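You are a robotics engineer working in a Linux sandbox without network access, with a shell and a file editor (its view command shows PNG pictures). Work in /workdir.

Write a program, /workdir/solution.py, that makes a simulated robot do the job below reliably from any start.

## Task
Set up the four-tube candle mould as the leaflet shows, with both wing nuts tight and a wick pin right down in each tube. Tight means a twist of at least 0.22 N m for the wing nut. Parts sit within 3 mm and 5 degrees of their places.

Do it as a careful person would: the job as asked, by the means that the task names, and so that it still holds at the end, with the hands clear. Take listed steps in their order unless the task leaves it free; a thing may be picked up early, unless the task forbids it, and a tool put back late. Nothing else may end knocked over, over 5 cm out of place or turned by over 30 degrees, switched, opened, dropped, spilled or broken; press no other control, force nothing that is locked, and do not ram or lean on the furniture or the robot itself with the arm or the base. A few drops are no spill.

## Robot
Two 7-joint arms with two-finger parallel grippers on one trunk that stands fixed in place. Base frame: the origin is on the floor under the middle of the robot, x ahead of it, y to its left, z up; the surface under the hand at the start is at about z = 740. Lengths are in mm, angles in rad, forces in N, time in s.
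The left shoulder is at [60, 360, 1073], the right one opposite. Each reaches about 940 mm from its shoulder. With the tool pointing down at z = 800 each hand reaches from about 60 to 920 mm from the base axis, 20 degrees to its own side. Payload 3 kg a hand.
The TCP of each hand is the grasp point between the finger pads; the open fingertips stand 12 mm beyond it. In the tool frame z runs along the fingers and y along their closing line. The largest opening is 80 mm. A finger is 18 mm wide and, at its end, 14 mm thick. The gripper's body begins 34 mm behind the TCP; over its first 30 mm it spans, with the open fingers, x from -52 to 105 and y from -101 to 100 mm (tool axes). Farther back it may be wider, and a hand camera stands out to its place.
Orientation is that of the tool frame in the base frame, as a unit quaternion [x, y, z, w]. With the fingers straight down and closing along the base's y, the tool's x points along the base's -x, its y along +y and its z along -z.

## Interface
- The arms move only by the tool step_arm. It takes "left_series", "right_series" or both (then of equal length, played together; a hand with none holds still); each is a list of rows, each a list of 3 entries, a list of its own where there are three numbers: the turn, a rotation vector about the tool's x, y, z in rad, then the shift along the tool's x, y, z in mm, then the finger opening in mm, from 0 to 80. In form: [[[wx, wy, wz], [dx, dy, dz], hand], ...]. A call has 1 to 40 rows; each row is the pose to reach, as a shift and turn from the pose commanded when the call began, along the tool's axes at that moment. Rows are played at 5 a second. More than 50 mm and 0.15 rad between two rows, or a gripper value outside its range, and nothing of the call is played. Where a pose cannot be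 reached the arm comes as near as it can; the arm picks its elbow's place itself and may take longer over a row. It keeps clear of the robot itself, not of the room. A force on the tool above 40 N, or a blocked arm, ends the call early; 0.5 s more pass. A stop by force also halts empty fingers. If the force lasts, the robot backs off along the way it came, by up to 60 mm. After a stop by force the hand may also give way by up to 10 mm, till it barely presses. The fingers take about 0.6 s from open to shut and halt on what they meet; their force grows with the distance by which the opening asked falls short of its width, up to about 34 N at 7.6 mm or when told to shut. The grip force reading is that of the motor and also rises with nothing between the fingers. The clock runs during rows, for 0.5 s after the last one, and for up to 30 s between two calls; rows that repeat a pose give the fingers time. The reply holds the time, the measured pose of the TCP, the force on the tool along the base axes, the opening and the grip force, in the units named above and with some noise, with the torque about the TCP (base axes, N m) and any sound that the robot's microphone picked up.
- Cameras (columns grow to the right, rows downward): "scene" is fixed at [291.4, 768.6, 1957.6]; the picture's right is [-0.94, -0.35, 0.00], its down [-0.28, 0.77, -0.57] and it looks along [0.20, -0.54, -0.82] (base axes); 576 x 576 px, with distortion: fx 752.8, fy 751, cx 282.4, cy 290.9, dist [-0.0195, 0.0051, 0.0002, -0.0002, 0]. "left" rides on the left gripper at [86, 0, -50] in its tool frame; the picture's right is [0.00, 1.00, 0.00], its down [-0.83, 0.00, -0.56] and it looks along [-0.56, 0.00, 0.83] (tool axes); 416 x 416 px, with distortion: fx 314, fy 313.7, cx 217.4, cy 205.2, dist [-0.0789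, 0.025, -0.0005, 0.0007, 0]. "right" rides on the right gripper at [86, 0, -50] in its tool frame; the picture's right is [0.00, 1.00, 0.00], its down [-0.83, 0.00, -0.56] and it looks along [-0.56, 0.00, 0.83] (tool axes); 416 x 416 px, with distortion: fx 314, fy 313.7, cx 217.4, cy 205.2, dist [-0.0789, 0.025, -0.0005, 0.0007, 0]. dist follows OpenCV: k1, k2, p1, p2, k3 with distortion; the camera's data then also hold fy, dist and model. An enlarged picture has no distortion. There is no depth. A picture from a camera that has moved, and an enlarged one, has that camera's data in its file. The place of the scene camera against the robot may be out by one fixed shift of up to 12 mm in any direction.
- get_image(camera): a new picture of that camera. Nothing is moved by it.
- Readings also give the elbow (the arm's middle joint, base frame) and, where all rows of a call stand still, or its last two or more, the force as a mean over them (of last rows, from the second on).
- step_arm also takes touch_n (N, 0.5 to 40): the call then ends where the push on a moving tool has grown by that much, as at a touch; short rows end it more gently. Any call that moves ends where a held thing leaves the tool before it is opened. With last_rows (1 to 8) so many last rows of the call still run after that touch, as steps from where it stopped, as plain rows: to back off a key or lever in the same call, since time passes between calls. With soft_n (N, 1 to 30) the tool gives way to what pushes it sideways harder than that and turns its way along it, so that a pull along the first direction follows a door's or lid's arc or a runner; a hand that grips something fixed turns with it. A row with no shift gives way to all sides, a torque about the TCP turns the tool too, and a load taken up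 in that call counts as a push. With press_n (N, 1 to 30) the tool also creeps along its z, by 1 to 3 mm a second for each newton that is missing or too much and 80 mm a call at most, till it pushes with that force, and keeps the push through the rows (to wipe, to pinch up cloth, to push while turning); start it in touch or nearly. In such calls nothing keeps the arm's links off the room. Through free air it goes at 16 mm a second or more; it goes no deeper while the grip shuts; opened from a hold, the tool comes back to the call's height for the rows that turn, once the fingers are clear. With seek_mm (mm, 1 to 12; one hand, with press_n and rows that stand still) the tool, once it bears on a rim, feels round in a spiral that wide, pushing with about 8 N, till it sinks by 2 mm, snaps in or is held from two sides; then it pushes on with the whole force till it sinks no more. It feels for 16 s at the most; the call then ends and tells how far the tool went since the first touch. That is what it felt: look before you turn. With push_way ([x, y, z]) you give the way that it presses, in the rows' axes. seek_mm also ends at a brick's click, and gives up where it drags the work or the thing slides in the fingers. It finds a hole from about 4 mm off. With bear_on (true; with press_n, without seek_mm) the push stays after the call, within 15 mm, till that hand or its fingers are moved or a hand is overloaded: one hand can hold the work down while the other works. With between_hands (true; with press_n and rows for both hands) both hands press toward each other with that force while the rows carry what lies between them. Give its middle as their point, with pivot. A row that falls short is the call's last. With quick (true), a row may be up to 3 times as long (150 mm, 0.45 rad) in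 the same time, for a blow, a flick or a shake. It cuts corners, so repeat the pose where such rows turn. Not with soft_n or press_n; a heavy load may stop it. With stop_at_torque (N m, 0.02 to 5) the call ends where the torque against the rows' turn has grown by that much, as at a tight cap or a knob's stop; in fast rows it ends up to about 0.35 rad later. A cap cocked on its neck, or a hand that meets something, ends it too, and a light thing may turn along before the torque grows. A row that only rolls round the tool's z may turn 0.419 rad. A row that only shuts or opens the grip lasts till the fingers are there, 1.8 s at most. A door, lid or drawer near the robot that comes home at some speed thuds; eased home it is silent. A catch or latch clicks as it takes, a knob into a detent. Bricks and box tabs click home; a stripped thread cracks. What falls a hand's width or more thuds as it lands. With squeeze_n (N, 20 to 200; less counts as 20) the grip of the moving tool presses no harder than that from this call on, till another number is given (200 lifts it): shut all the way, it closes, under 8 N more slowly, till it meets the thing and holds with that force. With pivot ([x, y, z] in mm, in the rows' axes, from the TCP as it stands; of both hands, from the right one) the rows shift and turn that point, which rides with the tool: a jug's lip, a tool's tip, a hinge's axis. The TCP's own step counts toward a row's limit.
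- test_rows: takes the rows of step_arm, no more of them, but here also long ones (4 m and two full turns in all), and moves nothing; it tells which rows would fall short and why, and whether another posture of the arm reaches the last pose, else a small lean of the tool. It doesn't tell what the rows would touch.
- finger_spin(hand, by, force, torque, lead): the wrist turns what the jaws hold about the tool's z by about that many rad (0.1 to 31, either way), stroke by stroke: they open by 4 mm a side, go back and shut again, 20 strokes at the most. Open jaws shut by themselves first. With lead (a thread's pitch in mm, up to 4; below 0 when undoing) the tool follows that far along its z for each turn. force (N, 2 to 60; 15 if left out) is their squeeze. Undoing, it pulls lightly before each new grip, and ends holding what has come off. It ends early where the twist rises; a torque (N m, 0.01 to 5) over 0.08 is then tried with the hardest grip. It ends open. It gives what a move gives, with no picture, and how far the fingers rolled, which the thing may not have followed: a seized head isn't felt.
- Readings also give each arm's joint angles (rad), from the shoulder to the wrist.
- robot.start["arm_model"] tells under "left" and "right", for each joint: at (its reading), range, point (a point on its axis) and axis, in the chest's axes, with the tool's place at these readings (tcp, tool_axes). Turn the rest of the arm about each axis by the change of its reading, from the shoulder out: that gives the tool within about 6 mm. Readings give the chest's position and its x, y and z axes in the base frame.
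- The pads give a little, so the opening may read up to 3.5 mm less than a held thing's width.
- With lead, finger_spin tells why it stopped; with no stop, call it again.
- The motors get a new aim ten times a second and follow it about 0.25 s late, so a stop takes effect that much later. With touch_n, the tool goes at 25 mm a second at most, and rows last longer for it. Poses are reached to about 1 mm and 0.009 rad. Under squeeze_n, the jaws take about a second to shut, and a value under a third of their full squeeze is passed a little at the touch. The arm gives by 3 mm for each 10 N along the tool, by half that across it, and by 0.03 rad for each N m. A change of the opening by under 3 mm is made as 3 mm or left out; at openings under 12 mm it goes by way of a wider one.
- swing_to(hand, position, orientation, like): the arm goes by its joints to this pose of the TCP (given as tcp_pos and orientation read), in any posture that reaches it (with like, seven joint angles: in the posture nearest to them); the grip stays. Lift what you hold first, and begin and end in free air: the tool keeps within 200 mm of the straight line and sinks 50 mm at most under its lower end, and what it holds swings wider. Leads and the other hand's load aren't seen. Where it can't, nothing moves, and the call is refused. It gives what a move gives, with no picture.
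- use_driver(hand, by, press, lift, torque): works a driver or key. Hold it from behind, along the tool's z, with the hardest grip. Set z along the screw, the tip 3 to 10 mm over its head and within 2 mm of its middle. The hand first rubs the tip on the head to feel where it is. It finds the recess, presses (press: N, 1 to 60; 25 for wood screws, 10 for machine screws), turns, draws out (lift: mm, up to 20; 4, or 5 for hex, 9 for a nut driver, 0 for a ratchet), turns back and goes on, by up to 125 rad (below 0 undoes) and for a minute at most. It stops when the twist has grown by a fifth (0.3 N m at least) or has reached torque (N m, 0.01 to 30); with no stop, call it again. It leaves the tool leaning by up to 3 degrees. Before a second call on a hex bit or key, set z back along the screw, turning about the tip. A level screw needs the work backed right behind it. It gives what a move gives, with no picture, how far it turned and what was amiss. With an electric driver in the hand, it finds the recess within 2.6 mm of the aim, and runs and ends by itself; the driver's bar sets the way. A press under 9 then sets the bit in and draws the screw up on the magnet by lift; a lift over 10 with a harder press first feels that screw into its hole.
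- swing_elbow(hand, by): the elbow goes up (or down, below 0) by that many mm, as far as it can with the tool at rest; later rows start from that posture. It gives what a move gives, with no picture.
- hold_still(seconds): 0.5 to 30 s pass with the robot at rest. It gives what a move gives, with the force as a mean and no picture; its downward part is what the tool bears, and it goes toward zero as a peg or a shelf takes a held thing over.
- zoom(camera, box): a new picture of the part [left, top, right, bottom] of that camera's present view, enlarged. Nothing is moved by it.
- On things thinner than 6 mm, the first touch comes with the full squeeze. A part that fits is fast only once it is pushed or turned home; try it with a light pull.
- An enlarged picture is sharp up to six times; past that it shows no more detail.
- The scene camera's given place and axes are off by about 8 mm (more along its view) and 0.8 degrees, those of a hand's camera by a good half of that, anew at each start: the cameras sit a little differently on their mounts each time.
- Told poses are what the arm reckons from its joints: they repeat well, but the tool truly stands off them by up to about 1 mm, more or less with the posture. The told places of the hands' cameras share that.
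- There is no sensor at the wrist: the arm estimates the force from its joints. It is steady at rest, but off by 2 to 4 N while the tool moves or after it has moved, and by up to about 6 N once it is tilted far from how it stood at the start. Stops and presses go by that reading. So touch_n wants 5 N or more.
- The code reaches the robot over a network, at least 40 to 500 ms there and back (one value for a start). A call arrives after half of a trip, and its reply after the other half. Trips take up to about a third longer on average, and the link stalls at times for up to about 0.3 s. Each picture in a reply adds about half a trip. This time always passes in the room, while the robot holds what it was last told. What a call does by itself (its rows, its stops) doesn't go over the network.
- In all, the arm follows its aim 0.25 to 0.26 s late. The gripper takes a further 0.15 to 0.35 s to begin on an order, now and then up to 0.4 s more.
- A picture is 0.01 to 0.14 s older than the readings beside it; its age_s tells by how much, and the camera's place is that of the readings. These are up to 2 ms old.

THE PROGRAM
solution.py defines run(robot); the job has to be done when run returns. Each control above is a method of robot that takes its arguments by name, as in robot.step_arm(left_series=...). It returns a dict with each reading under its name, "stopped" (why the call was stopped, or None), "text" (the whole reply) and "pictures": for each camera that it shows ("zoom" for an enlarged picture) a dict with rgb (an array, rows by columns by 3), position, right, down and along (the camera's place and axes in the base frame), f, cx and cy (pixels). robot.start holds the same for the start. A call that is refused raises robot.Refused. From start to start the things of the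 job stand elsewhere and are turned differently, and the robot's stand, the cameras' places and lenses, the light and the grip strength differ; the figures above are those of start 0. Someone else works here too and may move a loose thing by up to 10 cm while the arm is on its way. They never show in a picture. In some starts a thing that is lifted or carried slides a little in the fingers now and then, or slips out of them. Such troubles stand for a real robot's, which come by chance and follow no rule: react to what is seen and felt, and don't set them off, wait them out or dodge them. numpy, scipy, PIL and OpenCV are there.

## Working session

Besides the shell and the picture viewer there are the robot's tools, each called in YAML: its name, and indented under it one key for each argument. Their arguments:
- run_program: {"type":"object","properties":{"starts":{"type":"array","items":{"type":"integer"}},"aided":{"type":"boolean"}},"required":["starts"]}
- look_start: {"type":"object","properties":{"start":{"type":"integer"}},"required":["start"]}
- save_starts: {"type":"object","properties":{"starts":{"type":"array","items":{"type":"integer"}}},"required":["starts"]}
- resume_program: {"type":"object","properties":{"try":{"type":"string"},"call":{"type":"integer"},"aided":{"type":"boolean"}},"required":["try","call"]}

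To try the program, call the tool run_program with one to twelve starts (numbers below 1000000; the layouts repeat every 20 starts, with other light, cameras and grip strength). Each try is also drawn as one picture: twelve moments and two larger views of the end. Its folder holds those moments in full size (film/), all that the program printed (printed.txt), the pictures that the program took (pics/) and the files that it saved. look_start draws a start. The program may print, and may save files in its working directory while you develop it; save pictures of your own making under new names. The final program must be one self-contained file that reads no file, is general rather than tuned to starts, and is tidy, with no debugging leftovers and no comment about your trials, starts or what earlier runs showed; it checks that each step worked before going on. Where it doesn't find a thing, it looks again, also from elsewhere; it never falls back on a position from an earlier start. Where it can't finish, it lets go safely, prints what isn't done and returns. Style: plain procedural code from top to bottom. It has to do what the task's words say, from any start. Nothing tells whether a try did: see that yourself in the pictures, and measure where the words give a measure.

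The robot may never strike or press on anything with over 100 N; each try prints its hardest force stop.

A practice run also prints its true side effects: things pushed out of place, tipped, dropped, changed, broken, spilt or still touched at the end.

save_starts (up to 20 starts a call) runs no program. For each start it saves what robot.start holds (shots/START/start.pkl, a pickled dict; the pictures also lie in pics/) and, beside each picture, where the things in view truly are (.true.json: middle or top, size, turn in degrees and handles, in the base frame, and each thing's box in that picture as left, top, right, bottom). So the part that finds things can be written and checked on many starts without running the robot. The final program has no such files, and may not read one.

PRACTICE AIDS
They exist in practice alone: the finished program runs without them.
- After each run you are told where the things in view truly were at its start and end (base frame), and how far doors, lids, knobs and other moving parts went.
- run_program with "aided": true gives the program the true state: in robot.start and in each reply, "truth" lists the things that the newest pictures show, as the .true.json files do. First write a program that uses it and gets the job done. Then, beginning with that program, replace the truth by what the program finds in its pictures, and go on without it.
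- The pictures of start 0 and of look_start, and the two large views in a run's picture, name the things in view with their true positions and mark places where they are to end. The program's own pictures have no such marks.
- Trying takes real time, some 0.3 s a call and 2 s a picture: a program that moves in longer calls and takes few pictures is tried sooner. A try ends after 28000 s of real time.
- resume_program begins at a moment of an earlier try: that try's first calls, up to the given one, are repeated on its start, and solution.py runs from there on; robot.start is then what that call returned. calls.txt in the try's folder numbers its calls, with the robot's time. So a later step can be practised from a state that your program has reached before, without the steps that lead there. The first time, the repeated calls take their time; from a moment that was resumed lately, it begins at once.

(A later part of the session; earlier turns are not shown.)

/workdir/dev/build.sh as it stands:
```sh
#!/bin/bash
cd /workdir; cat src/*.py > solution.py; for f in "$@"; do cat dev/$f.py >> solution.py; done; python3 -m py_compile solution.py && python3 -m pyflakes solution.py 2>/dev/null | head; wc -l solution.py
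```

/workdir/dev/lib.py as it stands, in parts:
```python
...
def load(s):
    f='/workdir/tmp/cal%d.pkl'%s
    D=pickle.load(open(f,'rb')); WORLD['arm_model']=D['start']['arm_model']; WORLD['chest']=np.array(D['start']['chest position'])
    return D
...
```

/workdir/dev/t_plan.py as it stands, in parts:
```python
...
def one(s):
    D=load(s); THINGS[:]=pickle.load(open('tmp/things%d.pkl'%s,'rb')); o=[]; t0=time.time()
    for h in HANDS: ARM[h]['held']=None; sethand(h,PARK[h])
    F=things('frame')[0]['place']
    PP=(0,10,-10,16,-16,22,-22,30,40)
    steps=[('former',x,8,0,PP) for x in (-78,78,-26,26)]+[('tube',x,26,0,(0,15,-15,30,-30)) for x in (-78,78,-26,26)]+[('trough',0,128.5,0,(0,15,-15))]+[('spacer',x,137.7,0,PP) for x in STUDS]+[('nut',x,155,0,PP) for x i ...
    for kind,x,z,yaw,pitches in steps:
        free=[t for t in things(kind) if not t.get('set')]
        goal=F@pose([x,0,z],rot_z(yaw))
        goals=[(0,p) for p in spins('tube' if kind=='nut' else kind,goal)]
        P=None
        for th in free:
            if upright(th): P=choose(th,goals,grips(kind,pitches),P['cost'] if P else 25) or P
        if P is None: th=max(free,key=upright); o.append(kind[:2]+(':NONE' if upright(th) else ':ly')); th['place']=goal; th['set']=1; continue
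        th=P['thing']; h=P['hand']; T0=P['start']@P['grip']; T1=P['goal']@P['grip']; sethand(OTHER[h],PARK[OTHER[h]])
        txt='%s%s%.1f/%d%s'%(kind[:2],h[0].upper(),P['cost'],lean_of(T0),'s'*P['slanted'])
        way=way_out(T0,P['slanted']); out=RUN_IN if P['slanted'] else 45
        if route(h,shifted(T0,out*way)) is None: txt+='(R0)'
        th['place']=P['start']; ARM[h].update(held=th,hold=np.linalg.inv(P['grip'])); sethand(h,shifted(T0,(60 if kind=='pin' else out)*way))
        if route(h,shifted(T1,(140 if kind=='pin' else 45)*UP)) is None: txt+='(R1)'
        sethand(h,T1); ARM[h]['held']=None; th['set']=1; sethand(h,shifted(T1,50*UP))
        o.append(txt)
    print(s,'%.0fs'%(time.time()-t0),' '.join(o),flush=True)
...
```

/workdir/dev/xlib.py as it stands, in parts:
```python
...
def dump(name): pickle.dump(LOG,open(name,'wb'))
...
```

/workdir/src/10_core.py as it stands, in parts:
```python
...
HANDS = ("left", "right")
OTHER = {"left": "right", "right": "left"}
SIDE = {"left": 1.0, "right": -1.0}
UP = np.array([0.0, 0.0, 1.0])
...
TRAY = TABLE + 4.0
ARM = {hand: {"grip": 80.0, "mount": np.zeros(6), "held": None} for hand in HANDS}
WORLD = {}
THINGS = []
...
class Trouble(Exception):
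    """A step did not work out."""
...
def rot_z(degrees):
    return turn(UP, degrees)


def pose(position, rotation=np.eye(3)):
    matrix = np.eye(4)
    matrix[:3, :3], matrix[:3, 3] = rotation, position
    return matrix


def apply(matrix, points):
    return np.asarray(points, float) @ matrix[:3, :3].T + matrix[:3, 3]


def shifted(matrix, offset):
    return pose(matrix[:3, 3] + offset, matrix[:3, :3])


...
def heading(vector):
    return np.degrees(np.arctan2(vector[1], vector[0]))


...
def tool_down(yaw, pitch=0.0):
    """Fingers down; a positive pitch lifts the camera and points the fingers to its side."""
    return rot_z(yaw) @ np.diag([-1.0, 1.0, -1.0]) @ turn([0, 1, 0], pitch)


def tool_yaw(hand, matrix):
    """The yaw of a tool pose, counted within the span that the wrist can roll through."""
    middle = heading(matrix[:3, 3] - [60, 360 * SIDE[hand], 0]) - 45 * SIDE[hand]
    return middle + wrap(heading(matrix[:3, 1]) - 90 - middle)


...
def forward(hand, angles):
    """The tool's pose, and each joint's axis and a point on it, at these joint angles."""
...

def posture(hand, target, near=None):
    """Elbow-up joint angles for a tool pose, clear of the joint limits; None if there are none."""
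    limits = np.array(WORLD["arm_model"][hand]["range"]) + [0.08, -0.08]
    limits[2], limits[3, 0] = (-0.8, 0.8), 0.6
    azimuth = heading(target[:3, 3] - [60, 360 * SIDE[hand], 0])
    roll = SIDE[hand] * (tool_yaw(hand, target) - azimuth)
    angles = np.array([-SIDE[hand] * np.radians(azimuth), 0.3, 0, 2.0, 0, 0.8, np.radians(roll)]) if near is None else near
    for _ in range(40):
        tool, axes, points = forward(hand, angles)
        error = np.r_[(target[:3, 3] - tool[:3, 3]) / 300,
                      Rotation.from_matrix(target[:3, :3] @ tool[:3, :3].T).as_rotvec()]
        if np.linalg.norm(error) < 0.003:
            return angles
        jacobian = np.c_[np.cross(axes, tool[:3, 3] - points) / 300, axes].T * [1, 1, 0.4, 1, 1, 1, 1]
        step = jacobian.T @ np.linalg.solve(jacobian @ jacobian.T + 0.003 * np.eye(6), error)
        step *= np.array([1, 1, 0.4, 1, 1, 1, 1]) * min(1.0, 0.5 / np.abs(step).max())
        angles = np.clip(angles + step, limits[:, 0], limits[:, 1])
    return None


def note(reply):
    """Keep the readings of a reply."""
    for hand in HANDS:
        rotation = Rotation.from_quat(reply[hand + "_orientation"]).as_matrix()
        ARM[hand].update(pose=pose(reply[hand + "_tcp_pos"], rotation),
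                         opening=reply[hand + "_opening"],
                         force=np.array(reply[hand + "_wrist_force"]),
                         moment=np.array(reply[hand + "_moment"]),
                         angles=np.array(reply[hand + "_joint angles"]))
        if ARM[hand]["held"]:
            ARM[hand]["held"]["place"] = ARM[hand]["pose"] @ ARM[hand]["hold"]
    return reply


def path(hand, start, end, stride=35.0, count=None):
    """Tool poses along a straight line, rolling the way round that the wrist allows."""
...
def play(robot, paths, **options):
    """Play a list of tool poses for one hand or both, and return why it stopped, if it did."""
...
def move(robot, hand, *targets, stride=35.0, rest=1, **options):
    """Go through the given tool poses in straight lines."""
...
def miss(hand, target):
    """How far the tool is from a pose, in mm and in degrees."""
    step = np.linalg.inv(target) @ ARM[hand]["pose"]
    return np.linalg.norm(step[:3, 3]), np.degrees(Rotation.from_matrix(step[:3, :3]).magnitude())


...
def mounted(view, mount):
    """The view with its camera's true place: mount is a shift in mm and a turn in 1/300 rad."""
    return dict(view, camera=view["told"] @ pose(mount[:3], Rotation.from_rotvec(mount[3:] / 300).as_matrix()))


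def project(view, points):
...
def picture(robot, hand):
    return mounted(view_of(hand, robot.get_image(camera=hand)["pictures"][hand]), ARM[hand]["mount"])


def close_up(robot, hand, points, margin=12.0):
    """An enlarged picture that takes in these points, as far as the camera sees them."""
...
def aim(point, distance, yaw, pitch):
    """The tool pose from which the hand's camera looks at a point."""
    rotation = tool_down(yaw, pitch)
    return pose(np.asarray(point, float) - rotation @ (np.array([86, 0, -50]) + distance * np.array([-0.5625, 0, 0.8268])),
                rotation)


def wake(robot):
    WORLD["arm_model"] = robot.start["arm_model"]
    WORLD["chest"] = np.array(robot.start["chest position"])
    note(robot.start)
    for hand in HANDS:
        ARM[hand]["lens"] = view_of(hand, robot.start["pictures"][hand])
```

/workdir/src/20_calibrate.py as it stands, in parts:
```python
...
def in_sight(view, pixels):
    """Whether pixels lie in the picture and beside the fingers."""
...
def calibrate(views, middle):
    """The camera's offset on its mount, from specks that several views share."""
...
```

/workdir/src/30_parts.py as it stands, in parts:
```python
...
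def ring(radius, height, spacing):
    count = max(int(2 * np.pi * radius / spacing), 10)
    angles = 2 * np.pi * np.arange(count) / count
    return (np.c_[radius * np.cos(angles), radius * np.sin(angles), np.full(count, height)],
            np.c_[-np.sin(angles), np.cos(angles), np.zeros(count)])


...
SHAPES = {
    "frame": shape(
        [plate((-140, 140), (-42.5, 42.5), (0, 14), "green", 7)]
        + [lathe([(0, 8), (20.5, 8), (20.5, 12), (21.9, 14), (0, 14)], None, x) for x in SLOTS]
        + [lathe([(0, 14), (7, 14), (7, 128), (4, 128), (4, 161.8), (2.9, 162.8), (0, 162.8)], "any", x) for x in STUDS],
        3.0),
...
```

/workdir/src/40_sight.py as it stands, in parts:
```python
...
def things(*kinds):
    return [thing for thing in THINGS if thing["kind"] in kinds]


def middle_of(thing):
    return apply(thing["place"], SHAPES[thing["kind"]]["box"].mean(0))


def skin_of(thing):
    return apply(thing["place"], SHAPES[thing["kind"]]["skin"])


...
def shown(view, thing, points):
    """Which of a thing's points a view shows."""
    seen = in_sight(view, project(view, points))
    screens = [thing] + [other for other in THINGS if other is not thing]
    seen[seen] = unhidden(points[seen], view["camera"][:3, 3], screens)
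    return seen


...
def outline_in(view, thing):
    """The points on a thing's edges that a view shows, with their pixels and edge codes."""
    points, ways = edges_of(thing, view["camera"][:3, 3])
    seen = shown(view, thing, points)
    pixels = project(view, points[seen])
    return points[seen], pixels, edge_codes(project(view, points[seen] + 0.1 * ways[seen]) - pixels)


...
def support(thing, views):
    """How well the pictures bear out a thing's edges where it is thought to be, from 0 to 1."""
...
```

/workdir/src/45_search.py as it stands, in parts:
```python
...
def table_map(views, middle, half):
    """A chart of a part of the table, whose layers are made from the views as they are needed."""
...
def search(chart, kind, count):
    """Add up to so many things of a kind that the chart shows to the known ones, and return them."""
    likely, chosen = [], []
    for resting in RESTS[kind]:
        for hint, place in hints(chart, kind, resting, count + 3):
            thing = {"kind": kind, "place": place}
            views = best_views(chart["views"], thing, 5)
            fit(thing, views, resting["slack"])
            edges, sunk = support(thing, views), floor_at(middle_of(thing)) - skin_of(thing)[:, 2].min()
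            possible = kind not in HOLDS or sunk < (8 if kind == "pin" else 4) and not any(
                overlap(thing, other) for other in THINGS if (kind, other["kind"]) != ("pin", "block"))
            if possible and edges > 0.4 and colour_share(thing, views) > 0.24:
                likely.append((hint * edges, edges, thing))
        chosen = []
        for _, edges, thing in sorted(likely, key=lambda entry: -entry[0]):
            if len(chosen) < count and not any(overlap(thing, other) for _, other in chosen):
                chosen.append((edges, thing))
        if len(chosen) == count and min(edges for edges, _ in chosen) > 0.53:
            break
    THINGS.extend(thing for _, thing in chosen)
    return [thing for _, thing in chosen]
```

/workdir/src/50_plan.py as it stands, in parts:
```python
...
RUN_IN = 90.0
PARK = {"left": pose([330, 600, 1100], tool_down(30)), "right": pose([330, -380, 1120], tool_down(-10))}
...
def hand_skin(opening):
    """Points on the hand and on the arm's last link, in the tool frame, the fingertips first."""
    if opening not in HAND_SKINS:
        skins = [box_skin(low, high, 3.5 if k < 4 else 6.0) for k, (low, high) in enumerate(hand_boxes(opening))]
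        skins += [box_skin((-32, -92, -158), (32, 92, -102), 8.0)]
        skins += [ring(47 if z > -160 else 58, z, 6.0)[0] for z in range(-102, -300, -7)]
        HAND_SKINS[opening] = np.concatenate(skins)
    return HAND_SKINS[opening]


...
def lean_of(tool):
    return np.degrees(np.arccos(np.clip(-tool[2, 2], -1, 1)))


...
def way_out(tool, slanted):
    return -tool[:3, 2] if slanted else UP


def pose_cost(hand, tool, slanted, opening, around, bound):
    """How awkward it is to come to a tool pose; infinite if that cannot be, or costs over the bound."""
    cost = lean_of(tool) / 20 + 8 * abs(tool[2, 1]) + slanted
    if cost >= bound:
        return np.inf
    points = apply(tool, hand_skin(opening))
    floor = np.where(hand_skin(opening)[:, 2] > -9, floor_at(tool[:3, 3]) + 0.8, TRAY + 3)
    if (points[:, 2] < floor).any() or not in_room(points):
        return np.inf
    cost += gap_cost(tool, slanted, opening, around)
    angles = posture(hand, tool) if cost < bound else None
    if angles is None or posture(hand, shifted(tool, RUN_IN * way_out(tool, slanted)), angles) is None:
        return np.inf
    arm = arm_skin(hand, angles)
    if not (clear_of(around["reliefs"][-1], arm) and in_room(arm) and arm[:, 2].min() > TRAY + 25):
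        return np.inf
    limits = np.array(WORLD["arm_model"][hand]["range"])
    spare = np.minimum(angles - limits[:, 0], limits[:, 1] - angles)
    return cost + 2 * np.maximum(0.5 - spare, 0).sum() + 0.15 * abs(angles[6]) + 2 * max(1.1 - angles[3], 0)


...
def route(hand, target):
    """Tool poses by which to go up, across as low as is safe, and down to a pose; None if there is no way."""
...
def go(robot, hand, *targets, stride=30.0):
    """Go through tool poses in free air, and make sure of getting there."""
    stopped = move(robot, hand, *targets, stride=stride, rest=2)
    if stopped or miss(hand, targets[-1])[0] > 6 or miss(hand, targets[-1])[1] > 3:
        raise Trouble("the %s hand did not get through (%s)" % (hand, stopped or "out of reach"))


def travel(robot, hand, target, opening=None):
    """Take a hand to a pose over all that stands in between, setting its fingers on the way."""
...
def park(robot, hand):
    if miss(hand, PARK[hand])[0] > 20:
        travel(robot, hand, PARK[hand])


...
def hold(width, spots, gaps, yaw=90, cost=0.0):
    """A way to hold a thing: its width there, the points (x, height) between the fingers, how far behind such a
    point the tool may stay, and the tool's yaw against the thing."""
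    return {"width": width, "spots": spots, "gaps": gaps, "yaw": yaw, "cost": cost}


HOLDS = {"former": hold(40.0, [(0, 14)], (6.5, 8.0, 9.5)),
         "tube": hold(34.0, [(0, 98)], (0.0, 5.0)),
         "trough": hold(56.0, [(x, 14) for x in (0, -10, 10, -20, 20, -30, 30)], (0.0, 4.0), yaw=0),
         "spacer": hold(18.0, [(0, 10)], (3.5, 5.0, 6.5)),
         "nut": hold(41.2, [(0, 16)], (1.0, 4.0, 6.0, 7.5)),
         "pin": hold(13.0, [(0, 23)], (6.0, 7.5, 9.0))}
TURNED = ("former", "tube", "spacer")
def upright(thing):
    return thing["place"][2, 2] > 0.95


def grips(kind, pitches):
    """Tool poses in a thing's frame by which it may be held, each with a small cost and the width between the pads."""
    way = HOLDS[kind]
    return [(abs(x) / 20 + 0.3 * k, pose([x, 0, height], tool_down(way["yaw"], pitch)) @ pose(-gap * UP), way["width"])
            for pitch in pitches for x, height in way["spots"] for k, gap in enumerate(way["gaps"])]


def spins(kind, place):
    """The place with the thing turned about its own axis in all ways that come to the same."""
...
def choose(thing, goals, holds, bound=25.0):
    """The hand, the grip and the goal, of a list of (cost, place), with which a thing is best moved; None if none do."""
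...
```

```bash
cd /workdir && python3 - <<'EOF'
p='src/10_core.py'
s=open(p).read()
a=s.index('def posture('); b=s.index('def note(')
s=s[:a]+'''def posture(hand, target, near=None):
    """Elbow-up joint angles for a tool pose, clear of the joint limits; None if there are none."""
    low, high = (np.array(WORLD["arm_model"][hand]["range"]) + [0.04, -0.04]).T
    low[3] = 0.6
    azimuth = heading(target[:3, 3] - [60, 360 * SIDE[hand], 0])
    roll = SIDE[hand] * (tool_yaw(hand, target) - azimuth)
    angles = np.array([-SIDE[hand] * np.radians(azimuth), 0.3, 0, 2.0, 0, 0.8, np.radians(roll)]) if near is None else near
    ease = np.array([1, 1, 0.4, 1, 1, 1, 1])
    for _ in range(30):
        tool, axes, points = forward(hand, angles)
        error = np.r_[(target[:3, 3] - tool[:3, 3]) / 300,
                      Rotation.from_matrix(target[:3, :3] @ tool[:3, :3].T).as_rotvec()]
        if np.linalg.norm(error) < 0.003:
            return angles
        free = ease
        for _ in range(2):
            jacobian = np.c_[np.cross(axes, tool[:3, 3] - points) / 300, axes].T * free
            step = free * (jacobian.T @ np.linalg.solve(jacobian @ jacobian.T + 0.002 * np.eye(6), error))
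            free = free * ~((angles <= low) & (step < 0) | (angles >= high) & (step > 0))
        angles = np.clip(angles + step * 0.5 / max(0.5, np.abs(step).max()), low, high)
    return None


'''+s[b:]
open(p,'w').write(s)
p='src/50_plan.py'
s=open(p).read()
s=s.replace('''    return cost + 2 * np.maximum(0.5 - spare, 0).sum() + 0.15 * abs(angles[6]) + 2 * max(1.1 - angles[3], 0)''','''    swing = abs(angles[2] * np.sin(angles[1]))
    return cost + 2 * np.maximum(0.4 - spare, 0).sum() + 0.15 * abs(angles[6]) + 2 * max(1.1 - angles[3], 0) + 3 * swing''')
s=s.replace('''HOLDS = {"former": hold(40.0, [(0, 14)], (6.5, 8.0, 9.5)),
         "tube": hold(34.0, [(0, 98)], (0.0, 5.0)),
         "trough": hold(56.0, [(x, 14) for x in (0, -10, 10, -20, 20, -30, 30)], (0.0, 4.0), yaw=0),
         "spacer": hold(18.0, [(0, 10)], (3.5, 5.0, 6.5)),
         "nut": hold(41.2, [(0, 16)], (1.0, 4.0, 6.0, 7.5)),
         "pin": hold(13.0, [(0, 23)], (6.0, 7.5, 9.0))}''','''HOLDS = {"former": hold(40.0, [(0, 14)], (6.5, 8.5)),
         "tube": hold(34.0, [(0, 98)], (0.0, 5.0)),
         "trough": hold(56.0, [(x, 14) for x in (0, -15, 15, -30, 30)], (0.0, 4.0), yaw=0),
         "spacer": hold(18.0, [(0, 10), (-3, 10), (3, 10)], (4.0, 6.5)),
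         "nut": hold(41.2, [(0, 16), (-3.5, 16), (3.5, 16)], (1.0, 5.0, 7.5)),
         "pin": hold(13.0, [(0, 23)], (6.0, 8.5))}''')
s=s.replace('''    return [(abs(x) / 20 + 0.3 * k, pose([x, 0, height], tool_down(way["yaw"], pitch)) @ pose(-gap * UP), way["width"])
            for pitch in pitches for x, height in way["spots"] for k, gap in enumerate(way["gaps"])]''','''    return [(0.4 * (j + k), pose(rot_z(way["yaw"]) @ [aside, 0, height], tool_down(way["yaw"], pitch)) @ pose(-gap * UP),
             way["width"])
            for pitch in pitches for j, (aside, height) in enumerate(way["spots"]) for k, gap in enumerate(way["gaps"])]''')
s=s.replace("ring(47 if z > -160 else 58","ring(46 if z > -160 else 58")
s=s.replace("the points (x, height) between the fingers","the points (off its axis, height) between the fingers")
open(p,'w').write(s)
EOF
sed -i 's/PP=(0,10,-10,16,-16,22,-22,30,40)/PP=(0,6,-6,12,-12,21,-21,32)/' dev/t_plan.py
export OMP_NUM_THREADS=1 OPENBLAS_NUM_THREADS=1; timeout 570 python3 dev/t_plan.py "[0,2,3,5,8,9,14,18]"
```

```text
0 28s foL2.4/12 foL2.6/12 foL3.8/12 foL4.7/6s tuL0.1/0 tuL0.3/0 tuL0.1/0 tuL0.1/0 trR0.8/0 spR4.8/12 spR8.8/20s nuR0.3/0 nuR2.7/5 piR0.5/0 piR0.5/0 piR0.7/1 pi:ly
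2 36s foL3.2/12 foL3.5/12 foL1.2/0 foL2.4/6 tuL0.3/0 tuL0.0/0 tuL0.0/0 tuL0.1/0 trR2.3/0s spR1.8/6 spR5.2/6s nuR2.4/6 nuR3.6/11 piR0.8/1 piR0.9/0 piR1.2/1 pi:ly
3 22s foL2.6/12 foL2.5/12 foL0.4/0 foL1.5/6 tuL0.4/0 tuL0.1/0 tuL0.1/0 tuL0.0/0 trR0.9/0 spR1.5/0 spR8.4/20s nuR11.4/20s nu:ly piR0.7/0 piR0.7/1 piR0.8/0 pi:ly
5 27s foL3.1/12 foL3.0/12 foL3.1/0 foL7.9/20s tuL0.3/0 tuL0.1/0 tuL0.2/0 tuL0.1/0 trR1.9/0s spR2.1/6 spR5.1/6s(R1) nuR7.4/12s nu:ly piR0.7/1 piR0.7/1 piR0.9/0 piR1.1/0
8 30s foL2.9/12 foL2.9/12 foL1.9/0 foL2.4/5 tuL0.4/0 tuL0.1/0 tuL0.1/0 tuL0.1/0 trR0.9/0 spR2.0/6 spR3.1/6 nuR1.7/6 nuR3.3/12 piR0.6/0 piR0.9/0 piR1.1/0 pi:ly
9 30s foL2.7/11 foL2.4/12 foL1.2/0 foL7.8/20 tuL0.4/0 tuL0.0/0 tuL0.0/0 tuL0.1/0 trR0.9/0 spR5.2/11s spR8.6/20s nuR0.6/0 nuR2.7/6 piR0.7/0 piR0.7/0 piR0.7/0 pi:ly
14 30s foL2.7/12 foL2.6/12 foL1.5/0 foL2.1/0 tuL0.4/0 tuL0.1/0 tuL0.1/0 tuL0.1/0 trR0.9/0 spR2.4/6 spR8.1/12 nuR0.7/0 nuR3.1/6 piR0.8/1 piR0.9/0 piR1.2/0 pi:ly
18 34s foL3.0/11 foL3.7/6 foL6.7/0s foL6.9/6 tuL0.4/0 tuL0.0/0 tuL0.0/0 tuL0.0/0 trR0.9/0 spR4.0/6 spR4.4/12 nuR0.9/0 nuR2.9/6 piR0.7/0 piR0.8/1 piR0.8/1 piR0.9/0
```

```bash
cd /workdir && cat > src/60_look.py <<'EOF'


# ---------------------------------------------------------------- looking round

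MIDDLES = {"left": (520, 340), "right": (520, -280)}
# What there is to find, how many, and on which hand's side it is sought first.
STOCK = {"leaflet": (1, None), "frame": (1, None), "left tray": (1, "left"), "right tray": (1, "right"),
         "tube": (4, "left"), "former": (4, "left"), "block": (1, "right"), "trough": (1, "right"),
         "pin": (4, "right"), "spacer": (2, "right"), "nut": (2, "right")}


def lacking(kind):
    return STOCK[kind][0] - len(things(kind))


def forget(thing):
    THINGS[:] = [other for other in THINGS if other is not thing]


def survey(robot):
    """Picture the table from several sides, learn how the cameras sit, and find the things."""
    views = {hand: [] for hand in HANDS}
    for x, distance, yaw, pitch in ((520, 430, 0, 32), (720, 480, 0, 5), (520, 430, -90, 20), (540, 430, -170, 25),
                                    (520, 430, 60, 15)):
        paths = {hand: path(hand, ARM[hand]["pose"], aim([x, MIDDLES[hand][1], TRAY], distance, yaw * SIDE[hand], pitch))
                 for hand in HANDS}
        stopped = play(robot, {hand: poses + poses[-1:] * 2 for hand, poses in paths.items()})
        if stopped:
            raise Trouble("the hands were stopped while looking round (%s)" % stopped)
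        for hand in HANDS:
            views[hand].append(picture(robot, hand))
    for hand in HANDS:
        go(robot, hand, aim([560, 40, TRAY], 470, -20 * SIDE[hand], 15))
        views[hand].append(picture(robot, hand))
        go(robot, hand, PARK[hand])
        ARM[hand]["mount"] = calibrate(views[hand], MIDDLES[hand])
        views[hand] = [mounted(view, ARM[hand]["mount"]) for view in views[hand]]
    between = [views[hand][k] for hand in HANDS for k in (1, -1)]
    search(table_map(between, (760, 0), (150, 330)), "leaflet", 1)
    charts = {None: table_map(between, (560, 30), (200, 260)), "left": table_map(views["left"], (560, 330), (300, 240)),
              "right": table_map(views["right"], (600, -290), (340, 260))}
    for kind, (_, side) in STOCK.items():
        if lacking(kind):
            search(charts[side], kind, lacking(kind))


def views_of(robot, point):
    """Pictures of a part of the table from up to four sides, by the nearer hand."""
    hand, views = "left" if point[1] > 0 else "right", []
    park(robot, OTHER[hand])
    for yaw, pitch in ((0, 28), (-60, 15), (-130, 24), (55, 15), (-20, 0), (20, 10), (-90, 30)):
        target = aim([point[0], point[1], TRAY], 420, yaw * SIDE[hand], pitch)
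        if len(views) < 4 and route(hand, target):
            travel(robot, hand, target, 80)
            views.append(picture(robot, hand))
    return views


def find_missing(robot, near):
    """Look for the things that are not known, first round a point, then further and further from it."""
    spots = [np.array([x, y]) for x in (450, 700) for y in (-330, -90, 150, 390)]
    for spot in [near[:2]] + sorted(spots, key=lambda spot: np.linalg.norm(spot - near[:2])):
        if any(lacking(kind) for kind in STOCK):
            chart = table_map(views_of(robot, spot), spot, (230, 230))
            for kind in STOCK:
                if lacking(kind) and chart["views"]:
                    search(chart, kind, lacking(kind))


def follow_frame():
    """Keep the parts that sit in the mould with its frame."""
    for thing in THINGS:
        if "seat" in thing:
            thing["place"] = things("frame")[0]["place"] @ thing["seat"]
EOF
cat > src/70_handle.py <<'EOF'


# ---------------------------------------------------------------- taking and putting

def fingers(robot, hand, opening):
    ARM[hand]["grip"] = opening
    play(robot, {hand: [ARM[hand]["pose"]]})


def creep(robot, hand, *targets, stride=2.0, touch=7.0):
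    """Go on slowly, and tell whether something was touched."""
    stopped = move(robot, hand, *targets, stride=stride, touch_n=touch)
    if stopped and ARM[hand]["held"] and ARM[hand]["opening"] < ARM[hand]["width"] - 6:
        raise Trouble("the %s slipped out of the fingers" % ARM[hand]["held"]["kind"])
    return bool(stopped)


def rise_over(thing, tool, way):
    """How far the tool has to draw back for its fingertips to be level with a thing's top."""
    return (skin_of(thing)[:, 2].max() - apply(tool, [[-9, 0, 12], [9, 0, 12]])[:, 2].min()) / way[2]


def take(robot, plan):
    """Come over a thing, see exactly where it is, grip it and lift it."""
    hand, thing, kind = plan["hand"], plan["thing"], plan["thing"]["kind"]
    target = plan["start"] @ plan["grip"]
    way = way_out(target, plan["slanted"])
    rise = rise_over(thing, target, way)
    back = max(RUN_IN * plan["slanted"], rise + 20)
    park(robot, OTHER[hand])
    travel(robot, hand, shifted(target, back * way), plan["opening"])
    if plan["slanted"]:
        go(robot, hand, shifted(target, (rise + 20) * way), stride=15.0)
    thing["place"] = plan["start"]
    views = [close_up(robot, hand, skin_of(thing))]
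    fit(thing, views, np.array(thing["slack"]) * [1, 1, 0.5, 1, 1, 1])
    if support(thing, views) < 0.5:
        go(robot, hand, shifted(target, back * way), stride=15.0)
        forget(thing)
        raise Trouble("the %s is no longer where it was seen" % kind)
    target = thing["place"] @ plan["grip"]
    creep(robot, hand, shifted(target, (rise + 4) * way), target, stride=4.0, touch=8.0)
    if miss(hand, target)[0] < 3:
        fingers(robot, hand, 0)
    if not -4.5 < ARM[hand]["opening"] - plan["width"] < 2.5:
        fingers(robot, hand, plan["opening"])
        go(robot, hand, shifted(ARM[hand]["pose"], back * way), stride=15.0)
        forget(thing)
        raise Trouble("the fingers did not get hold of the %s" % kind)
    thing.pop("seat", None)
    ARM[hand].update(held=thing, hold=np.linalg.inv(plan["grip"]), width=ARM[hand]["opening"])
    lift = 70 if kind == "pin" and upright(thing) else back - 15
    go(robot, hand, shifted(target, 4 * UP), shifted(target, 4 * UP + lift * way), stride=10.0)


def sight_held(hand, view):
    """Correct where the held thing sits in the fingers, where it may have slid or swung."""
    thing, tool = ARM[hand]["held"], ARM[hand]["pose"]
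    for slack in ((1.5, 0.4, 1.5, 0.7, 2.5, 0), (5, 0.4, 6, 1, 10, 0)):
        thing["place"] = tool @ ARM[hand]["hold"]
        fit(thing, [view], slack, tool)
        if support(thing, [view]) > 0.55:
            ARM[hand]["hold"] = np.linalg.inv(tool) @ thing["place"]
            return
    raise Trouble("the %s does not sit in the fingers as it should" % thing["kind"])


def sight_base(base, view, mouth):
    """Correct the mould's place by the edges of one of its parts near the point where another is to go on."""
    frame, before = things("frame")[0], base["place"]
    views = [dict(view, focus=mouth)]
    fit(base, views, (1.5, 1.5, 0.8, 0, 0, 0.3), pose(mouth))
    if support(base, views) < 0.4:
        raise Trouble("the mould is no longer where it was seen")
    if base is not frame:
        frame["place"] = base["place"] @ np.linalg.inv(before) @ frame["place"]
    follow_frame()


def aligned(hand, seat, height):
    """The tool pose that brings the held thing so high over a seat in the frame."""
    return shifted(things("frame")[0]["place"] @ seat @ np.linalg.inv(ARM[hand]["hold"]), height * UP)


def height_over(thing, seat):
    return thing["place"][2, 3] - (things("frame")[0]["place"] @ seat)[2, 3]


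def line_up(robot, hand, seat, base, entry):
    """Bring the held thing just over the height at which it enters its seat, by looking at both."""
    thing = ARM[hand]["held"]
    travel(robot, hand, aligned(hand, seat, entry + 35))
    for height in (entry + 8, None):
        foot = SHAPES[thing["kind"]]["box"][0, 2]
        mouth = apply(things("frame")[0]["place"] @ seat, [0, 0, foot + entry])
        view = close_up(robot, hand, np.concatenate([skin_of(thing), mouth + ring(24, 0, 10)[0]]))
        sight_held(hand, view)
        sight_base(base, view, mouth)
        if height:
            go(robot, hand, aligned(hand, seat, height), stride=8.0)


def let_go(robot, hand):
    """Open the fingers and draw them up from the thing."""
    thing = ARM[hand]["held"]
    ARM[hand]["held"] = None
    fingers(robot, hand, int(ARM[hand]["width"]) + 10)
    go(robot, hand, shifted(ARM[hand]["pose"], (rise_over(thing, ARM[hand]["pose"], UP) + 25) * UP), stride=10.0)


def sits_right(robot, hand, thing, seat):
    """Whether a picture shows a part in its seat; if so it counts as a part of the mould from now on."""
    views, frame = [close_up(robot, hand, skin_of(thing))], things("frame")[0]
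    fit(thing, views, (1.5, 1.5, 2, 3, 3, 0 if thing["kind"] in TURNED else 3))
    error = np.linalg.inv(frame["place"] @ seat) @ thing["place"]
    if support(thing, views) > 0.5 and np.linalg.norm(error[:3, 3]) < 2.8 and error[2, 2] > np.cos(np.radians(4)):
        thing["seat"] = seat
        follow_frame()
    return "seat" in thing


# ---------------------------------------------------------------- the steps of the leaflet

# For each part: the height of its seat in the frame, how far above it the part enters, and the part it goes on.
SEATS = {"former": (8.0, 6.0, "frame"), "tube": (26.0, 12.0, "former"), "trough": (128.5, 34.5, "frame"),
         "spacer": (137.7, 25.0, "frame"), "nut": (154.7, 8.0, "frame"), "pin": (137.7, 122.0, "trough")}
PITCHES = (0, 6, -6, 12, -12, 21, -21, 32)


def seat_of(kind, x):
    return pose([x, 0, SEATS[kind][0]], rot_z(90 if kind == "pin" else 0))


def fit_part(robot, kind, x):
    """Put one loose part of a kind in its seat."""
    frame = things("frame")[0]
    goals = [(0.0, place) for place in spins(kind, frame["place"] @ seat_of(kind, x))]
    plan = None
    for thing in things(kind):
        if "seat" not in thing and upright(thing):
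            plan = choose(thing, goals, grips(kind, PITCHES), plan["cost"] if plan else 25.0) or plan
    if plan is None:
        raise Trouble("no %s can be brought to its seat" % kind)
    hand, thing, seat = plan["hand"], plan["thing"], np.linalg.inv(frame["place"]) @ plan["goal"]
    _, entry, under = SEATS[kind]
    base = min(things(under), key=lambda part: np.linalg.norm(part["place"][:2, 3] - plan["goal"][:2, 3]))
    take(robot, plan)
    line_up(robot, hand, seat, base, entry)
    creep(robot, hand, aligned(hand, seat, entry + 3), aligned(hand, seat, -4))
    print(kind, "height", height_over(thing, seat), ARM[hand]["force"])
    let_go(robot, hand)
    if not sits_right(robot, hand, thing, seat):
        raise Trouble("the %s does not sit right" % kind)
EOF
python3 - <<'EOF'
p='/workdir/src/40_sight.py'
s=open(p).read()
s=s.replace('''    """Which of a thing's points a view shows."""
    seen = in_sight(view, project(view, points))
''','''    """Which of a thing's points a view shows; a view with a focus shows only what is near that."""
    seen = in_sight(view, project(view, points))
    if "focus" in view:
        seen &= np.linalg.norm(points - view["focus"], axis=1) < 48
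''')
open(p,'w').write(s)
p='/workdir/src/45_search.py'
s=open(p).read()
s=s.replace('thing = {"kind": kind, "place": place}\n            views','thing = {"kind": kind, "place": place, "slack": resting["slack"]}\n            views')
open(p,'w').write(s)
EOF
cat > dev/dbg.py <<'EOF'

# ======== development only
import pickle, glob, os, time as _time, traceback
np.set_printoptions(precision=2, suppress=True, linewidth=200)
LOG = open('log.txt', 'w'); DBG = {'n': 0, 'time': 0, 'quiet': False, 'pic': 0, 'views': []}
def log(*a):
    print('[%d %.0f]' % (DBG['n'], DBG['time']), *a, file=LOG, flush=True)
_print = print
def print(*a, **k):
    _print(*a, **k)
    if 'file' not in k: log('PRINT', *a)
class Spy:
    def __init__(s, robot): s.r = robot; s.start = robot.start; s.Refused = robot.Refused
    def __getattr__(s, name):
        def call(**k):
            r = getattr(s.r, name)(**k); DBG['n'] += 1; DBG['time'] = r.get('time', DBG['time']); DBG['last'] = r
            opts = {a: b for a, b in k.items() if not a.endswith('_series')}
            if name not in ('get_image', 'zoom') and (r.get('stopped') or opts or 'sound' in r['text'] or 'heard' in r['text']):
                h = k.get('hand') or ('left' if 'left_series' in k else 'right')
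                extra = [l for l in r['text'].split('\n') if not l.startswith(('left_', 'right_', 'time', 'chest'))]
                log(name, h[0], opts, 'pos', np.array(r.get(h + '_tcp_pos')), 'F', np.array(r.get(h + '_wrist_force')), 'M', np.array(r.get(h + '_moment')), 'open', r.get(h + '_opening'), '|', ' '.join(extra)[:300])
            return r
        return call
_fit = fit
def fit(thing, views, slack, pivot=None):
    before = thing['place']; _fit(thing, views, slack, pivot)
    if DBG['quiet']: return
    P = pose(skin_of(thing).mean(0)) if pivot is None else pivot
    d = np.linalg.inv(P) @ thing['place'] @ np.linalg.inv(before) @ P
    v = views[-1]; im = cv2.resize(v['rgb'], None, fx=1.5, fy=1.5, interpolation=cv2.INTER_CUBIC)
    for p in np.rint((outline_in(v, thing)[1] + .5) * 1.5 - .5).astype(int): im[max(p[1], 0):p[1] + 1, max(p[0], 0):p[0] + 1] = (255, 255, 0)
    DBG['pic'] += 1; os.makedirs('fits', exist_ok=True); cv2.imwrite('fits/%03d.jpg' % DBG['pic'], im[..., ::-1])
    pickle.dump(dict(views=views, thing=[k for k, t in enumerate(THINGS) if t is thing], THINGS=THINGS, before=before, slack=slack, pivot=pivot, me=thing), open('fits/%03d.pkl' % DBG['pic'], 'wb'))
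    log('  fit#%d' % DBG['pic'], thing['kind'], 'held' if any(ARM[h]['held'] is thing for h in HANDS) else '', d[:3, 3], np.degrees(Rotation.from_matrix(d[:3, :3]).as_rotvec()), 'sup %.2f' % support(thing, views), 'at', thing['place'][:3, 3])
_search = search
def search(chart, kind, count):
    DBG['quiet'] = True; r = _search(chart, kind, count); DBG['quiet'] = False
    log('search', kind, count, [(np.round(middle_of(t)).astype(int).tolist(), int(np.degrees(np.arccos(np.clip(t['place'][2, 2], -1, 1))))) for t in r]); return r
_take = take
def take(robot, plan):
    T = plan['start'] @ plan['grip']
    log('TAKE', plan['thing']['kind'], plan['hand'], 'cost %.1f lean %.0f yaw %.0f' % (plan['cost'], lean_of(T), tool_yaw(plan['hand'], T)), 'slanted' * plan['slanted'], 'open', plan['opening'], T[:3, 3])
    _take(robot, plan); log('  width', ARM[plan['hand']]['opening'])
def checkpoint(tag):
    pickle.dump(dict(ARM=ARM, WORLD=WORLD, THINGS=THINGS, time=DBG['time'], n=DBG['n'], tag=tag), open('state_%04d.pkl' % DBG['n'], 'wb')); log('CHECKPOINT', tag)
def restore(robot):
    if robot.start.get('time', 0) < 0.5: return False
    for f in sorted(glob.glob('/workdir/runs/*/state_*.pkl'), reverse=True):
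        S = pickle.load(open(f, 'rb'))
        if abs(S['time'] - robot.start['time']) < 0.3 and all(np.linalg.norm(S['ARM'][h]['pose'][:3, 3] - robot.start[h + '_tcp_pos']) < 1 for h in HANDS):
            ARM.update(S['ARM']); WORLD.update(S['WORLD']); THINGS[:] = S['THINGS']; DBG.update(n=S['n'], time=S['time']); note(robot.start); log('RESTORED', f); return True
    raise RuntimeError('no state for time %s' % robot.start['time'])
EOF
cat > dev/r1.py <<'EOF'
def run(robot):
    robot = Spy(robot)
    if not restore(robot):
        wake(robot); survey(robot)
    steps = [('former', x) for x in (-78, 78, -26, 26)] + [('tube', x) for x in (-78, 78, -26, 26)]
    for kind, x in steps:
        if any('seat' in t and abs(t['seat'][0, 3] - x) < 5 for t in things(kind)): continue
        checkpoint('%s %d' % (kind, x))
        try: fit_part(robot, kind, x)
        except Trouble as e:
            print('TROUBLE', e); return
    checkpoint('end')
EOF
dev/build.sh dbg r1
```

```text
1306 solution.py
```

run_program:
  starts: [0,4,9]

```text
start 0: the program ran to its end; ended at 75 s after 26 calls; force stops 0; side effects: none; picture: runs/009_start0/film.png
truly, at the start (base frame, mm): mould frame middle [576.0, 27.0, 821.0], turned -157.0 degrees; tip former middle [427.0, 377.0, 759.0], turned -89.0 degrees; mould tube middle [567.0, 380.0, 799.0], turned -89.0 degrees; wick pin middle [500.0, -358.0, 826.0], turned -89.0 degrees; tip former middle [429.0, 292.0, 759.0], turned -89.0 degrees; mould tube middle [569.0, 295.0, 799.0], turned -89.0 degrees; wick pin middle [552.0, -357.0, 826.0], turned -89.0 degrees; tip former middle [509.0, 376.0, 759.0], turned -62.0 degrees; mould tube middle [655.0, 418.0, 799.0], turned -22.0 degrees; wick pin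 middle [603.0, -355.0, 826.0], turned -89.0 degrees; tip former middle [514.0, 305.0, 759.0], turned -4.0 degrees; mould tube middle [659.0, 321.0, 799.0], turned 61.0 degrees; wick pin middle [782.0, -234.0, 744.0], turned 38.0 degrees; pouring trough middle [555.0, -210.0, 756.0], turned 1.0 degrees; spacer middle [592.0, -303.0, 752.0], turned -43.0 degrees; spacer middle [676.0, -296.0, 752.0], turned 17.0 degrees
truly, at the end (base frame, mm): mould frame middle [576.0, 27.0, 821.0], turned -157.0 degrees; tip former middle [427.0, 377.0, 759.0], turned -89.0 degrees; mould tube middle [567.0, 380.0, 799.0], turned -89.0 degrees; wick pin middle [500.0, -358.0, 826.0], turned -89.0 degrees; tip former middle [470.0, 258.0, 759.0], turned -90.0 degrees; mould tube middle [569.0, 295.0, 799.0], turned -89.0 degrees; wick pin middle [552.0, -357.0, 826.0], turned -89.0 degrees; tip former middle [509.0, 376.0, 759.0], turned -62.0 degrees; mould tube middle [655.0, 418.0, 799.0], turned -22.0 degrees; wick pin middle [603.0, -355.0, 826.0], turned -89.0 degrees; tip former middle [514.0, 305.0, 759.0], turned -4.0 degrees; mould tube middle [659.0, 321.0, 799.0], turned 61.0 degrees; wick pin middle [782.0, -234.0, 744.0], turned 38.0 degrees; pouring trough middle [555.0, -210.0, 756.0], turned 1.0 degrees; spacer middle [592.0, -303.0, 752.0], turned -43.0 degrees; spacer middle [676.0, -296.0, 752.0], turned 17.0 degrees
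TROUBLE the former is no longer where it was seen

start 4: the program ran to its end; ended at 290 s after 134 calls; force stops 0; side effects: none; picture: runs/009_start4/film.png
truly, at the start (base frame, mm): mould frame middle [480.0, 19.0, 821.0], turned -40.0 degrees; tip former middle [333.0, 373.0, 759.0], turned -88.0 degrees; mould tube middle [486.0, 352.0, 799.0], turned -32.0 degrees; wick pin middle [396.0, -353.0, 826.0], turned -90.0 degrees; tip former middle [369.0, 294.0, 759.0], turned -17.0 degrees; mould tube middle [475.0, 292.0, 799.0], turned -88.0 degrees; wick pin middle [448.0, -354.0, 826.0], turned -90.0 degrees; tip former middle [394.0, 411.0, 759.0], turned 82.0 degrees; mould tube middle [546.0, 356.0, 799.0], turned -133.0 degrees; wick pin middle [498.0, -352.0, 826.0], turned -90.0 degrees; tip former middle [495.0, 419.0, 759.0], turned 138.0 degrees; mould tube middle [545.0, 294.0, 799.0], turned -88.0 degrees; wick pin middle [552.0, -354.0, 826.0], turned -90.0 degrees; pouring trough middle [453.0, -207.0, 756.0], turned 0.0 degrees; spacer middle [503.0, -283.0, 752.0], turned -90.0 degrees; spacer middle [555.0, -271.0, 752.0], turned 38.0 degrees
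truly, at the end (base frame, mm): mould frame middle [480.0, 19.0, 821.0], turned -40.0 degrees; tip former middle [500.0, 3.0, 761.0], turned -143.0 degrees; mould tube middle [499.0, 3.0, 819.0], turned -117.0 degrees; wick pin middle [396.0, -353.0, 826.0], turned -90.0 degrees; tip former middle [420.0, 69.0, 761.0], turned 2.0 degrees; mould tube middle [459.0, 36.0, 819.0], turned -84.0 degrees; wick pin middle [448.0, -354.0, 826.0], turned -90.0 degrees; tip former middle [540.0, -31.0, 761.0], turned -63.0 degrees; mould tube middle [421.0, 69.0, 819.0], turned -173.0 degrees; wick pin middle [498.0, -352.0, 826.0], turned -90.0 degrees; tip former middle [459.0, 36.0, 761.0], turned -172.0 degrees; mould tube middle [540.0, -31.0, 819.0], turned 126.0 degrees; wick pin middle [552.0, -354.0, 826.0], turned -90.0 degrees; pouring trough middle [453.0, -207.0, 756.0], turned 0.0 degrees; spacer middle [503.0, -283.0, 752.0], turned -90.0 degrees; spacer middle [555.0, -271.0, 752.0], turned 38.0 degrees
former height -2.70433309140401 [-0.1 -2.5  3.2]
former height -2.0334347349955806 [-1.  -0.8  2.7]
former height -2.6297423557556385 [ 0.  -1.4  0.4]
former height -2.6072970678415004 [-0.5  0.6  4.6]
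tube height -1.0662606990631502 [-0.2 -0.2  7.9]
tube height -0.4693634921914054 [0.  0.6 1.4]
tube height -1.084551500868315 [ 0.2 -0.6  0.9]
tube height -0.697217376625872 [ 1.1 -0.5  2.7]

start 9: the program ran to its end; ended at 118 s after 41 calls; force stops 0; side effects: none; picture: runs/009_start9/film.png
truly, at the start (base frame, mm): mould frame middle [601.0, -2.0, 821.0], turned 162.0 degrees; tip former middle [441.0, 388.0, 759.0], turned -90.0 degrees; mould tube middle [581.0, 388.0, 799.0], turned -90.0 degrees; wick pin middle [506.0, -360.0, 826.0], turned -90.0 degrees; tip former middle [421.0, 322.0, 759.0], turned 140.0 degrees; mould tube middle [580.0, 303.0, 799.0], turned -90.0 degrees; wick pin middle [557.0, -360.0, 826.0], turned -90.0 degrees; tip former middle [527.0, 388.0, 759.0], turned -180.0 degrees; mould tube middle [673.0, 406.0, 799.0], turned -81.0 degrees; wick pin middle [608.0, -358.0, 826.0], turned -90.0 degrees; tip former middle [508.0, 303.0, 759.0], turned -90.0 degrees; mould tube middle [670.0, 325.0, 799.0], turned 95.0 degrees; wick pin middle [741.0, -295.0, 753.0], turned 93.0 degrees; pouring trough middle [563.0, -213.0, 756.0], turned 0.0 degrees; spacer middle [598.0, -313.0, 752.0], turned -104.0 degrees; spacer middle [668.0, -289.0, 752.0], turned -91.0 degrees
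truly, at the end (base frame, mm): mould frame middle [601.0, -2.0, 821.0], turned 162.0 degrees; tip former middle [676.0, -27.0, 761.0], turned 102.0 degrees; mould tube middle [581.0, 388.0, 799.0], turned -90.0 degrees; wick pin middle [506.0, -360.0, 826.0], turned -90.0 degrees; tip former middle [468.0, 357.0, 759.0], turned 141.0 degrees; mould tube middle [580.0, 303.0, 799.0], turned -90.0 degrees; wick pin middle [557.0, -360.0, 826.0], turned -90.0 degrees; tip former middle [527.0, 388.0, 759.0], turned -180.0 degrees; mould tube middle [673.0, 406.0, 799.0], turned -81.0 degrees; wick pin middle [608.0, -358.0, 826.0], turned -90.0 degrees; tip former middle [508.0, 303.0, 759.0], turned -90.0 degrees; mould tube middle [670.0, 325.0, 799.0], turned 95.0 degrees; wick pin middle [741.0, -295.0, 753.0], turned 93.0 degrees; pouring trough middle [563.0, -213.0, 756.0], turned 0.0 degrees; spacer middle [598.0, -313.0, 752.0], turned -104.0 degrees; spacer middle [668.0, -289.0, 752.0], turned -91.0 degrees
former height -3.235573884160658 [-2.9 -0.7  3.1]
TROUBLE the former is no longer where it was seen
```

```bash
cd /workdir && grep -v "search" runs/009_start4/log.txt | cut -c1-210 | sed -n '1,28p;57,72p'; cat > dev/fm.py <<'EOF'
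import sys,cv2,glob,numpy as np
sys.path.insert(0,'/workdir/dev')
run=glob.glob('/workdir/runs/%s'%sys.argv[1])[0]; cols=int(sys.argv[2]); size=int(sys.argv[3]); ims=[]
for a in sys.argv[4:]:
    for k in (range(int(a.split('-')[0]),int(a.split('-')[1])+1) if '-' in a else [int(a)]):
        im=cv2.imread('%s/fits/%03d.jpg'%(run,k))
        if im is None: continue
        im=cv2.resize(im,(size,size),interpolation=cv2.INTER_AREA); cv2.putText(im,str(k),(4,18),0,0.6,(0,255,255),2); ims.append(im)
while len(ims)%cols: ims.append(ims[0]*0)
cv2.imwrite('/workdir/tmp/a.png',np.vstack([np.hstack(ims[i:i+cols]) for i in range(0,len(ims),cols)]))
EOF
python3 dev/fm.py 009_start4 3 480 1 2 3 4 5 6 26 27 29
```

```text
[22 38] CHECKPOINT former -78
[22 38] TAKE former left cost 3.0 lean 12 yaw -30  open 54 [395.44 410.08 766.38]
[25 74]   fit#1 former  [-0.02 -0.68 -0.18] [ 0.  0. -0.] sup 0.87 at [393.89 410.28 743.89]
[26 78] step_arm l {'touch_n': 8.0} pos [394.9 409.7 766.6] F [1.7 0.6 2.3] M [0.02 0.26 0.13] open 54.0 | left joints allow a turn about the tool's z of: [3.665, -3.491]
[28 80]   width 38.6
[30 87]   fit#2 former held [-0.71 -0.12  0.63] [-0.34 -0.8  -0.  ] sup 0.75 at [538.71 -30.61 788.  ]
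[30 87]   fit#3 frame  [-0.26  0.38  0.3 ] [0.   0.   0.16] sup 0.62 at [479.19  19.29 740.36]
[32 89]   fit#4 former held [ 0.25 -0.08  0.13] [0.23 0.1  0.  ] sup 0.79 at [539.93 -30.86 762.65]
[32 89]   fit#5 frame  [ 0.31 -0.1  -0.31] [ 0.    0.   -0.05] sup 0.67 at [479.55  19.25 740.05]
[33 93] step_arm l {'touch_n': 7.0} pos [538.  -31.3 768.5] F [-0.1 -2.5  3.2] M [0.34 0.17 0.31] open 38.6 | left joints allow a turn about the tool's z of: [2.094, -5.061]
[33 93] PRINT former height -2.70433309140401 [-0.1 -2.5  3.2]
[36 96]   fit#6 former  [ 0.12 -0.19  0.5 ] [ 0.11 -0.13 -0.  ] sup 0.91 at [539.64 -31.16 745.84]
[36 96] CHECKPOINT former 78
[36 96] TAKE former left cost 2.8 lean 12 yaw -15  open 54 [370.73 293.41 766.66]
[39 105]   fit#7 former  [-0.39 -0.22 -0.49] [ 0.  0. -0.] sup 0.87 at [368.64 293.65 743.86]
[40 109] step_arm l {'touch_n': 8.0} pos [370.3 293.4 766.1] F [-0.8  0.7  1.9] M [ 0.03 -0.1   0.06] open 53.6 | left joints allow a turn about the tool's z of: [4.363, -2.967]
[42 112]   width 38.9
[44 117]   fit#8 former held [-0.66 -0.36 -0.16] [ 0.12 -0.54  0.  ] sup 0.84 at [420.23  68.69 789.28]
[44 117]   fit#9 frame  [0.24 0.18 0.22] [ 0.    0.   -0.32] sup 0.71 at [479.51  19.09 740.27]
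[46 119]   fit#10 former held [0.19 0.1  0.04] [-0.06 -0.08  0.  ] sup 0.82 at [420.48  69.72 762.49]
[46 119]   fit#11 frame  [ 0.01 -0.04 -0.23] [ 0.    0.   -0.01] sup 0.68 at [479.51  19.03 740.03]
[47 123] step_arm l {'touch_n': 7.0} pos [421.7  69.5 768.3] F [-1.  -0.8  2.7] M [ 0.08 -0.07  0.05] open 38.9 | left joints allow a turn about the tool's z of: [5.061, -2.094] stopped in row 11 (left hand): t
[47 123] PRINT former height -2.0334347349955806 [-1.  -0.8  2.7]
[50 126]   fit#12 former  [-0.58 -0.3   0.04] [0.27 0.29 0.  ] sup 0.85 at [419.79  68.82 746.04]
[50 126] CHECKPOINT former -26
[50 126] TAKE former left cost 1.4 lean 0 yaw 15  open 54 [332.4  373.39 766.36]
[53 134]   fit#13 former  [ 0.29 -0.41  0.08] [ 0.  0. -0.] sup 0.84 at [332.69 372.99 743.94]
[54 137] step_arm l {'touch_n': 8.0} pos [333.  373.6 766.9] F [-0.4  0.2  2.1] M [ 0.   -0.07  0.13] open 53.9 | left joints allow a turn about the tool's z of: [2.793, -2.967]
[87 202]   fit#29 former  [-0.2   0.11 -0.45] [0.   0.   0.09] sup 0.77 at [540.54 -31.18 747.15]
[88 206] step_arm l {'touch_n': 7.0} pos [540.1 -31.4 862.5] F [-0.2 -0.2  7.9] M [0.26 0.31 0.13] open 34.0 | left joints allow a turn about the tool's z of: [0.873, -5.411]
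[88 206] PRINT tube height -1.0662606990631502 [-0.2 -0.2  7.9]
[91 210]   fit#30 tube  [-0.14  0.   -0.11] [-0.21 -0.17  0.  ] sup 0.86 at [539.87 -31.12 763.97]
[91 210] CHECKPOINT tube 78
[91 210] TAKE tube left cost 0.0 lean 0 yaw -0  open 48 [546.14 355.46 841.66]
[95 219]   fit#31 tube  [ 0.22 -0.03  0.17] [0. 0. 0.] sup 0.82 at [546.36 355.43 743.83]
[96 222] step_arm l {'touch_n': 8.0} pos [546.4 355.7 841.9] F [-0.7  1.3  0.3] M [-0.13 -0.05  0.13] open 48.0 | left joints allow a turn about the tool's z of: [3.491, -2.793]
[98 225]   width 34.0
[100 230]   fit#32 tube held [-0.09 -0.51 -0.52] [ 0.08 -0.28 -0.  ] sup 0.88 at [418.58  69.84 812.12]
[100 230]   fit#33 former  [-1.53  0.45 -0.65] [ 0.    0.   -0.14] sup 0.71 at [419.38  69.39 746.5 ]
[102 232]   fit#34 tube held [0.31 0.36 0.17] [0.04 0.13 0.  ] sup 0.88 at [419.26  69.8  784.76]
[102 232]   fit#35 former  [ 0.54 -0.41  0.03] [0.   0.   0.04] sup 0.80 at [419.93  68.98 746.53]
[103 236] step_arm l {'touch_n': 7.0} pos [420.7  69.1 861.7] F [0.  0.6 1.4] M [0.1  0.15 0.03] open 34.0 | left joints allow a turn about the tool's z of: [3.316, -2.967] stopped in row 14 (left hand): the fo
[103 236] PRINT tube height -0.4693634921914054 [0.  0.6 1.4]
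[106 239]   fit#36 tube  [-0.17 -0.32  0.13] [ 0.38 -0.23  0.  ] sup 0.93 at [420.06  68.62 764.2 ]
```

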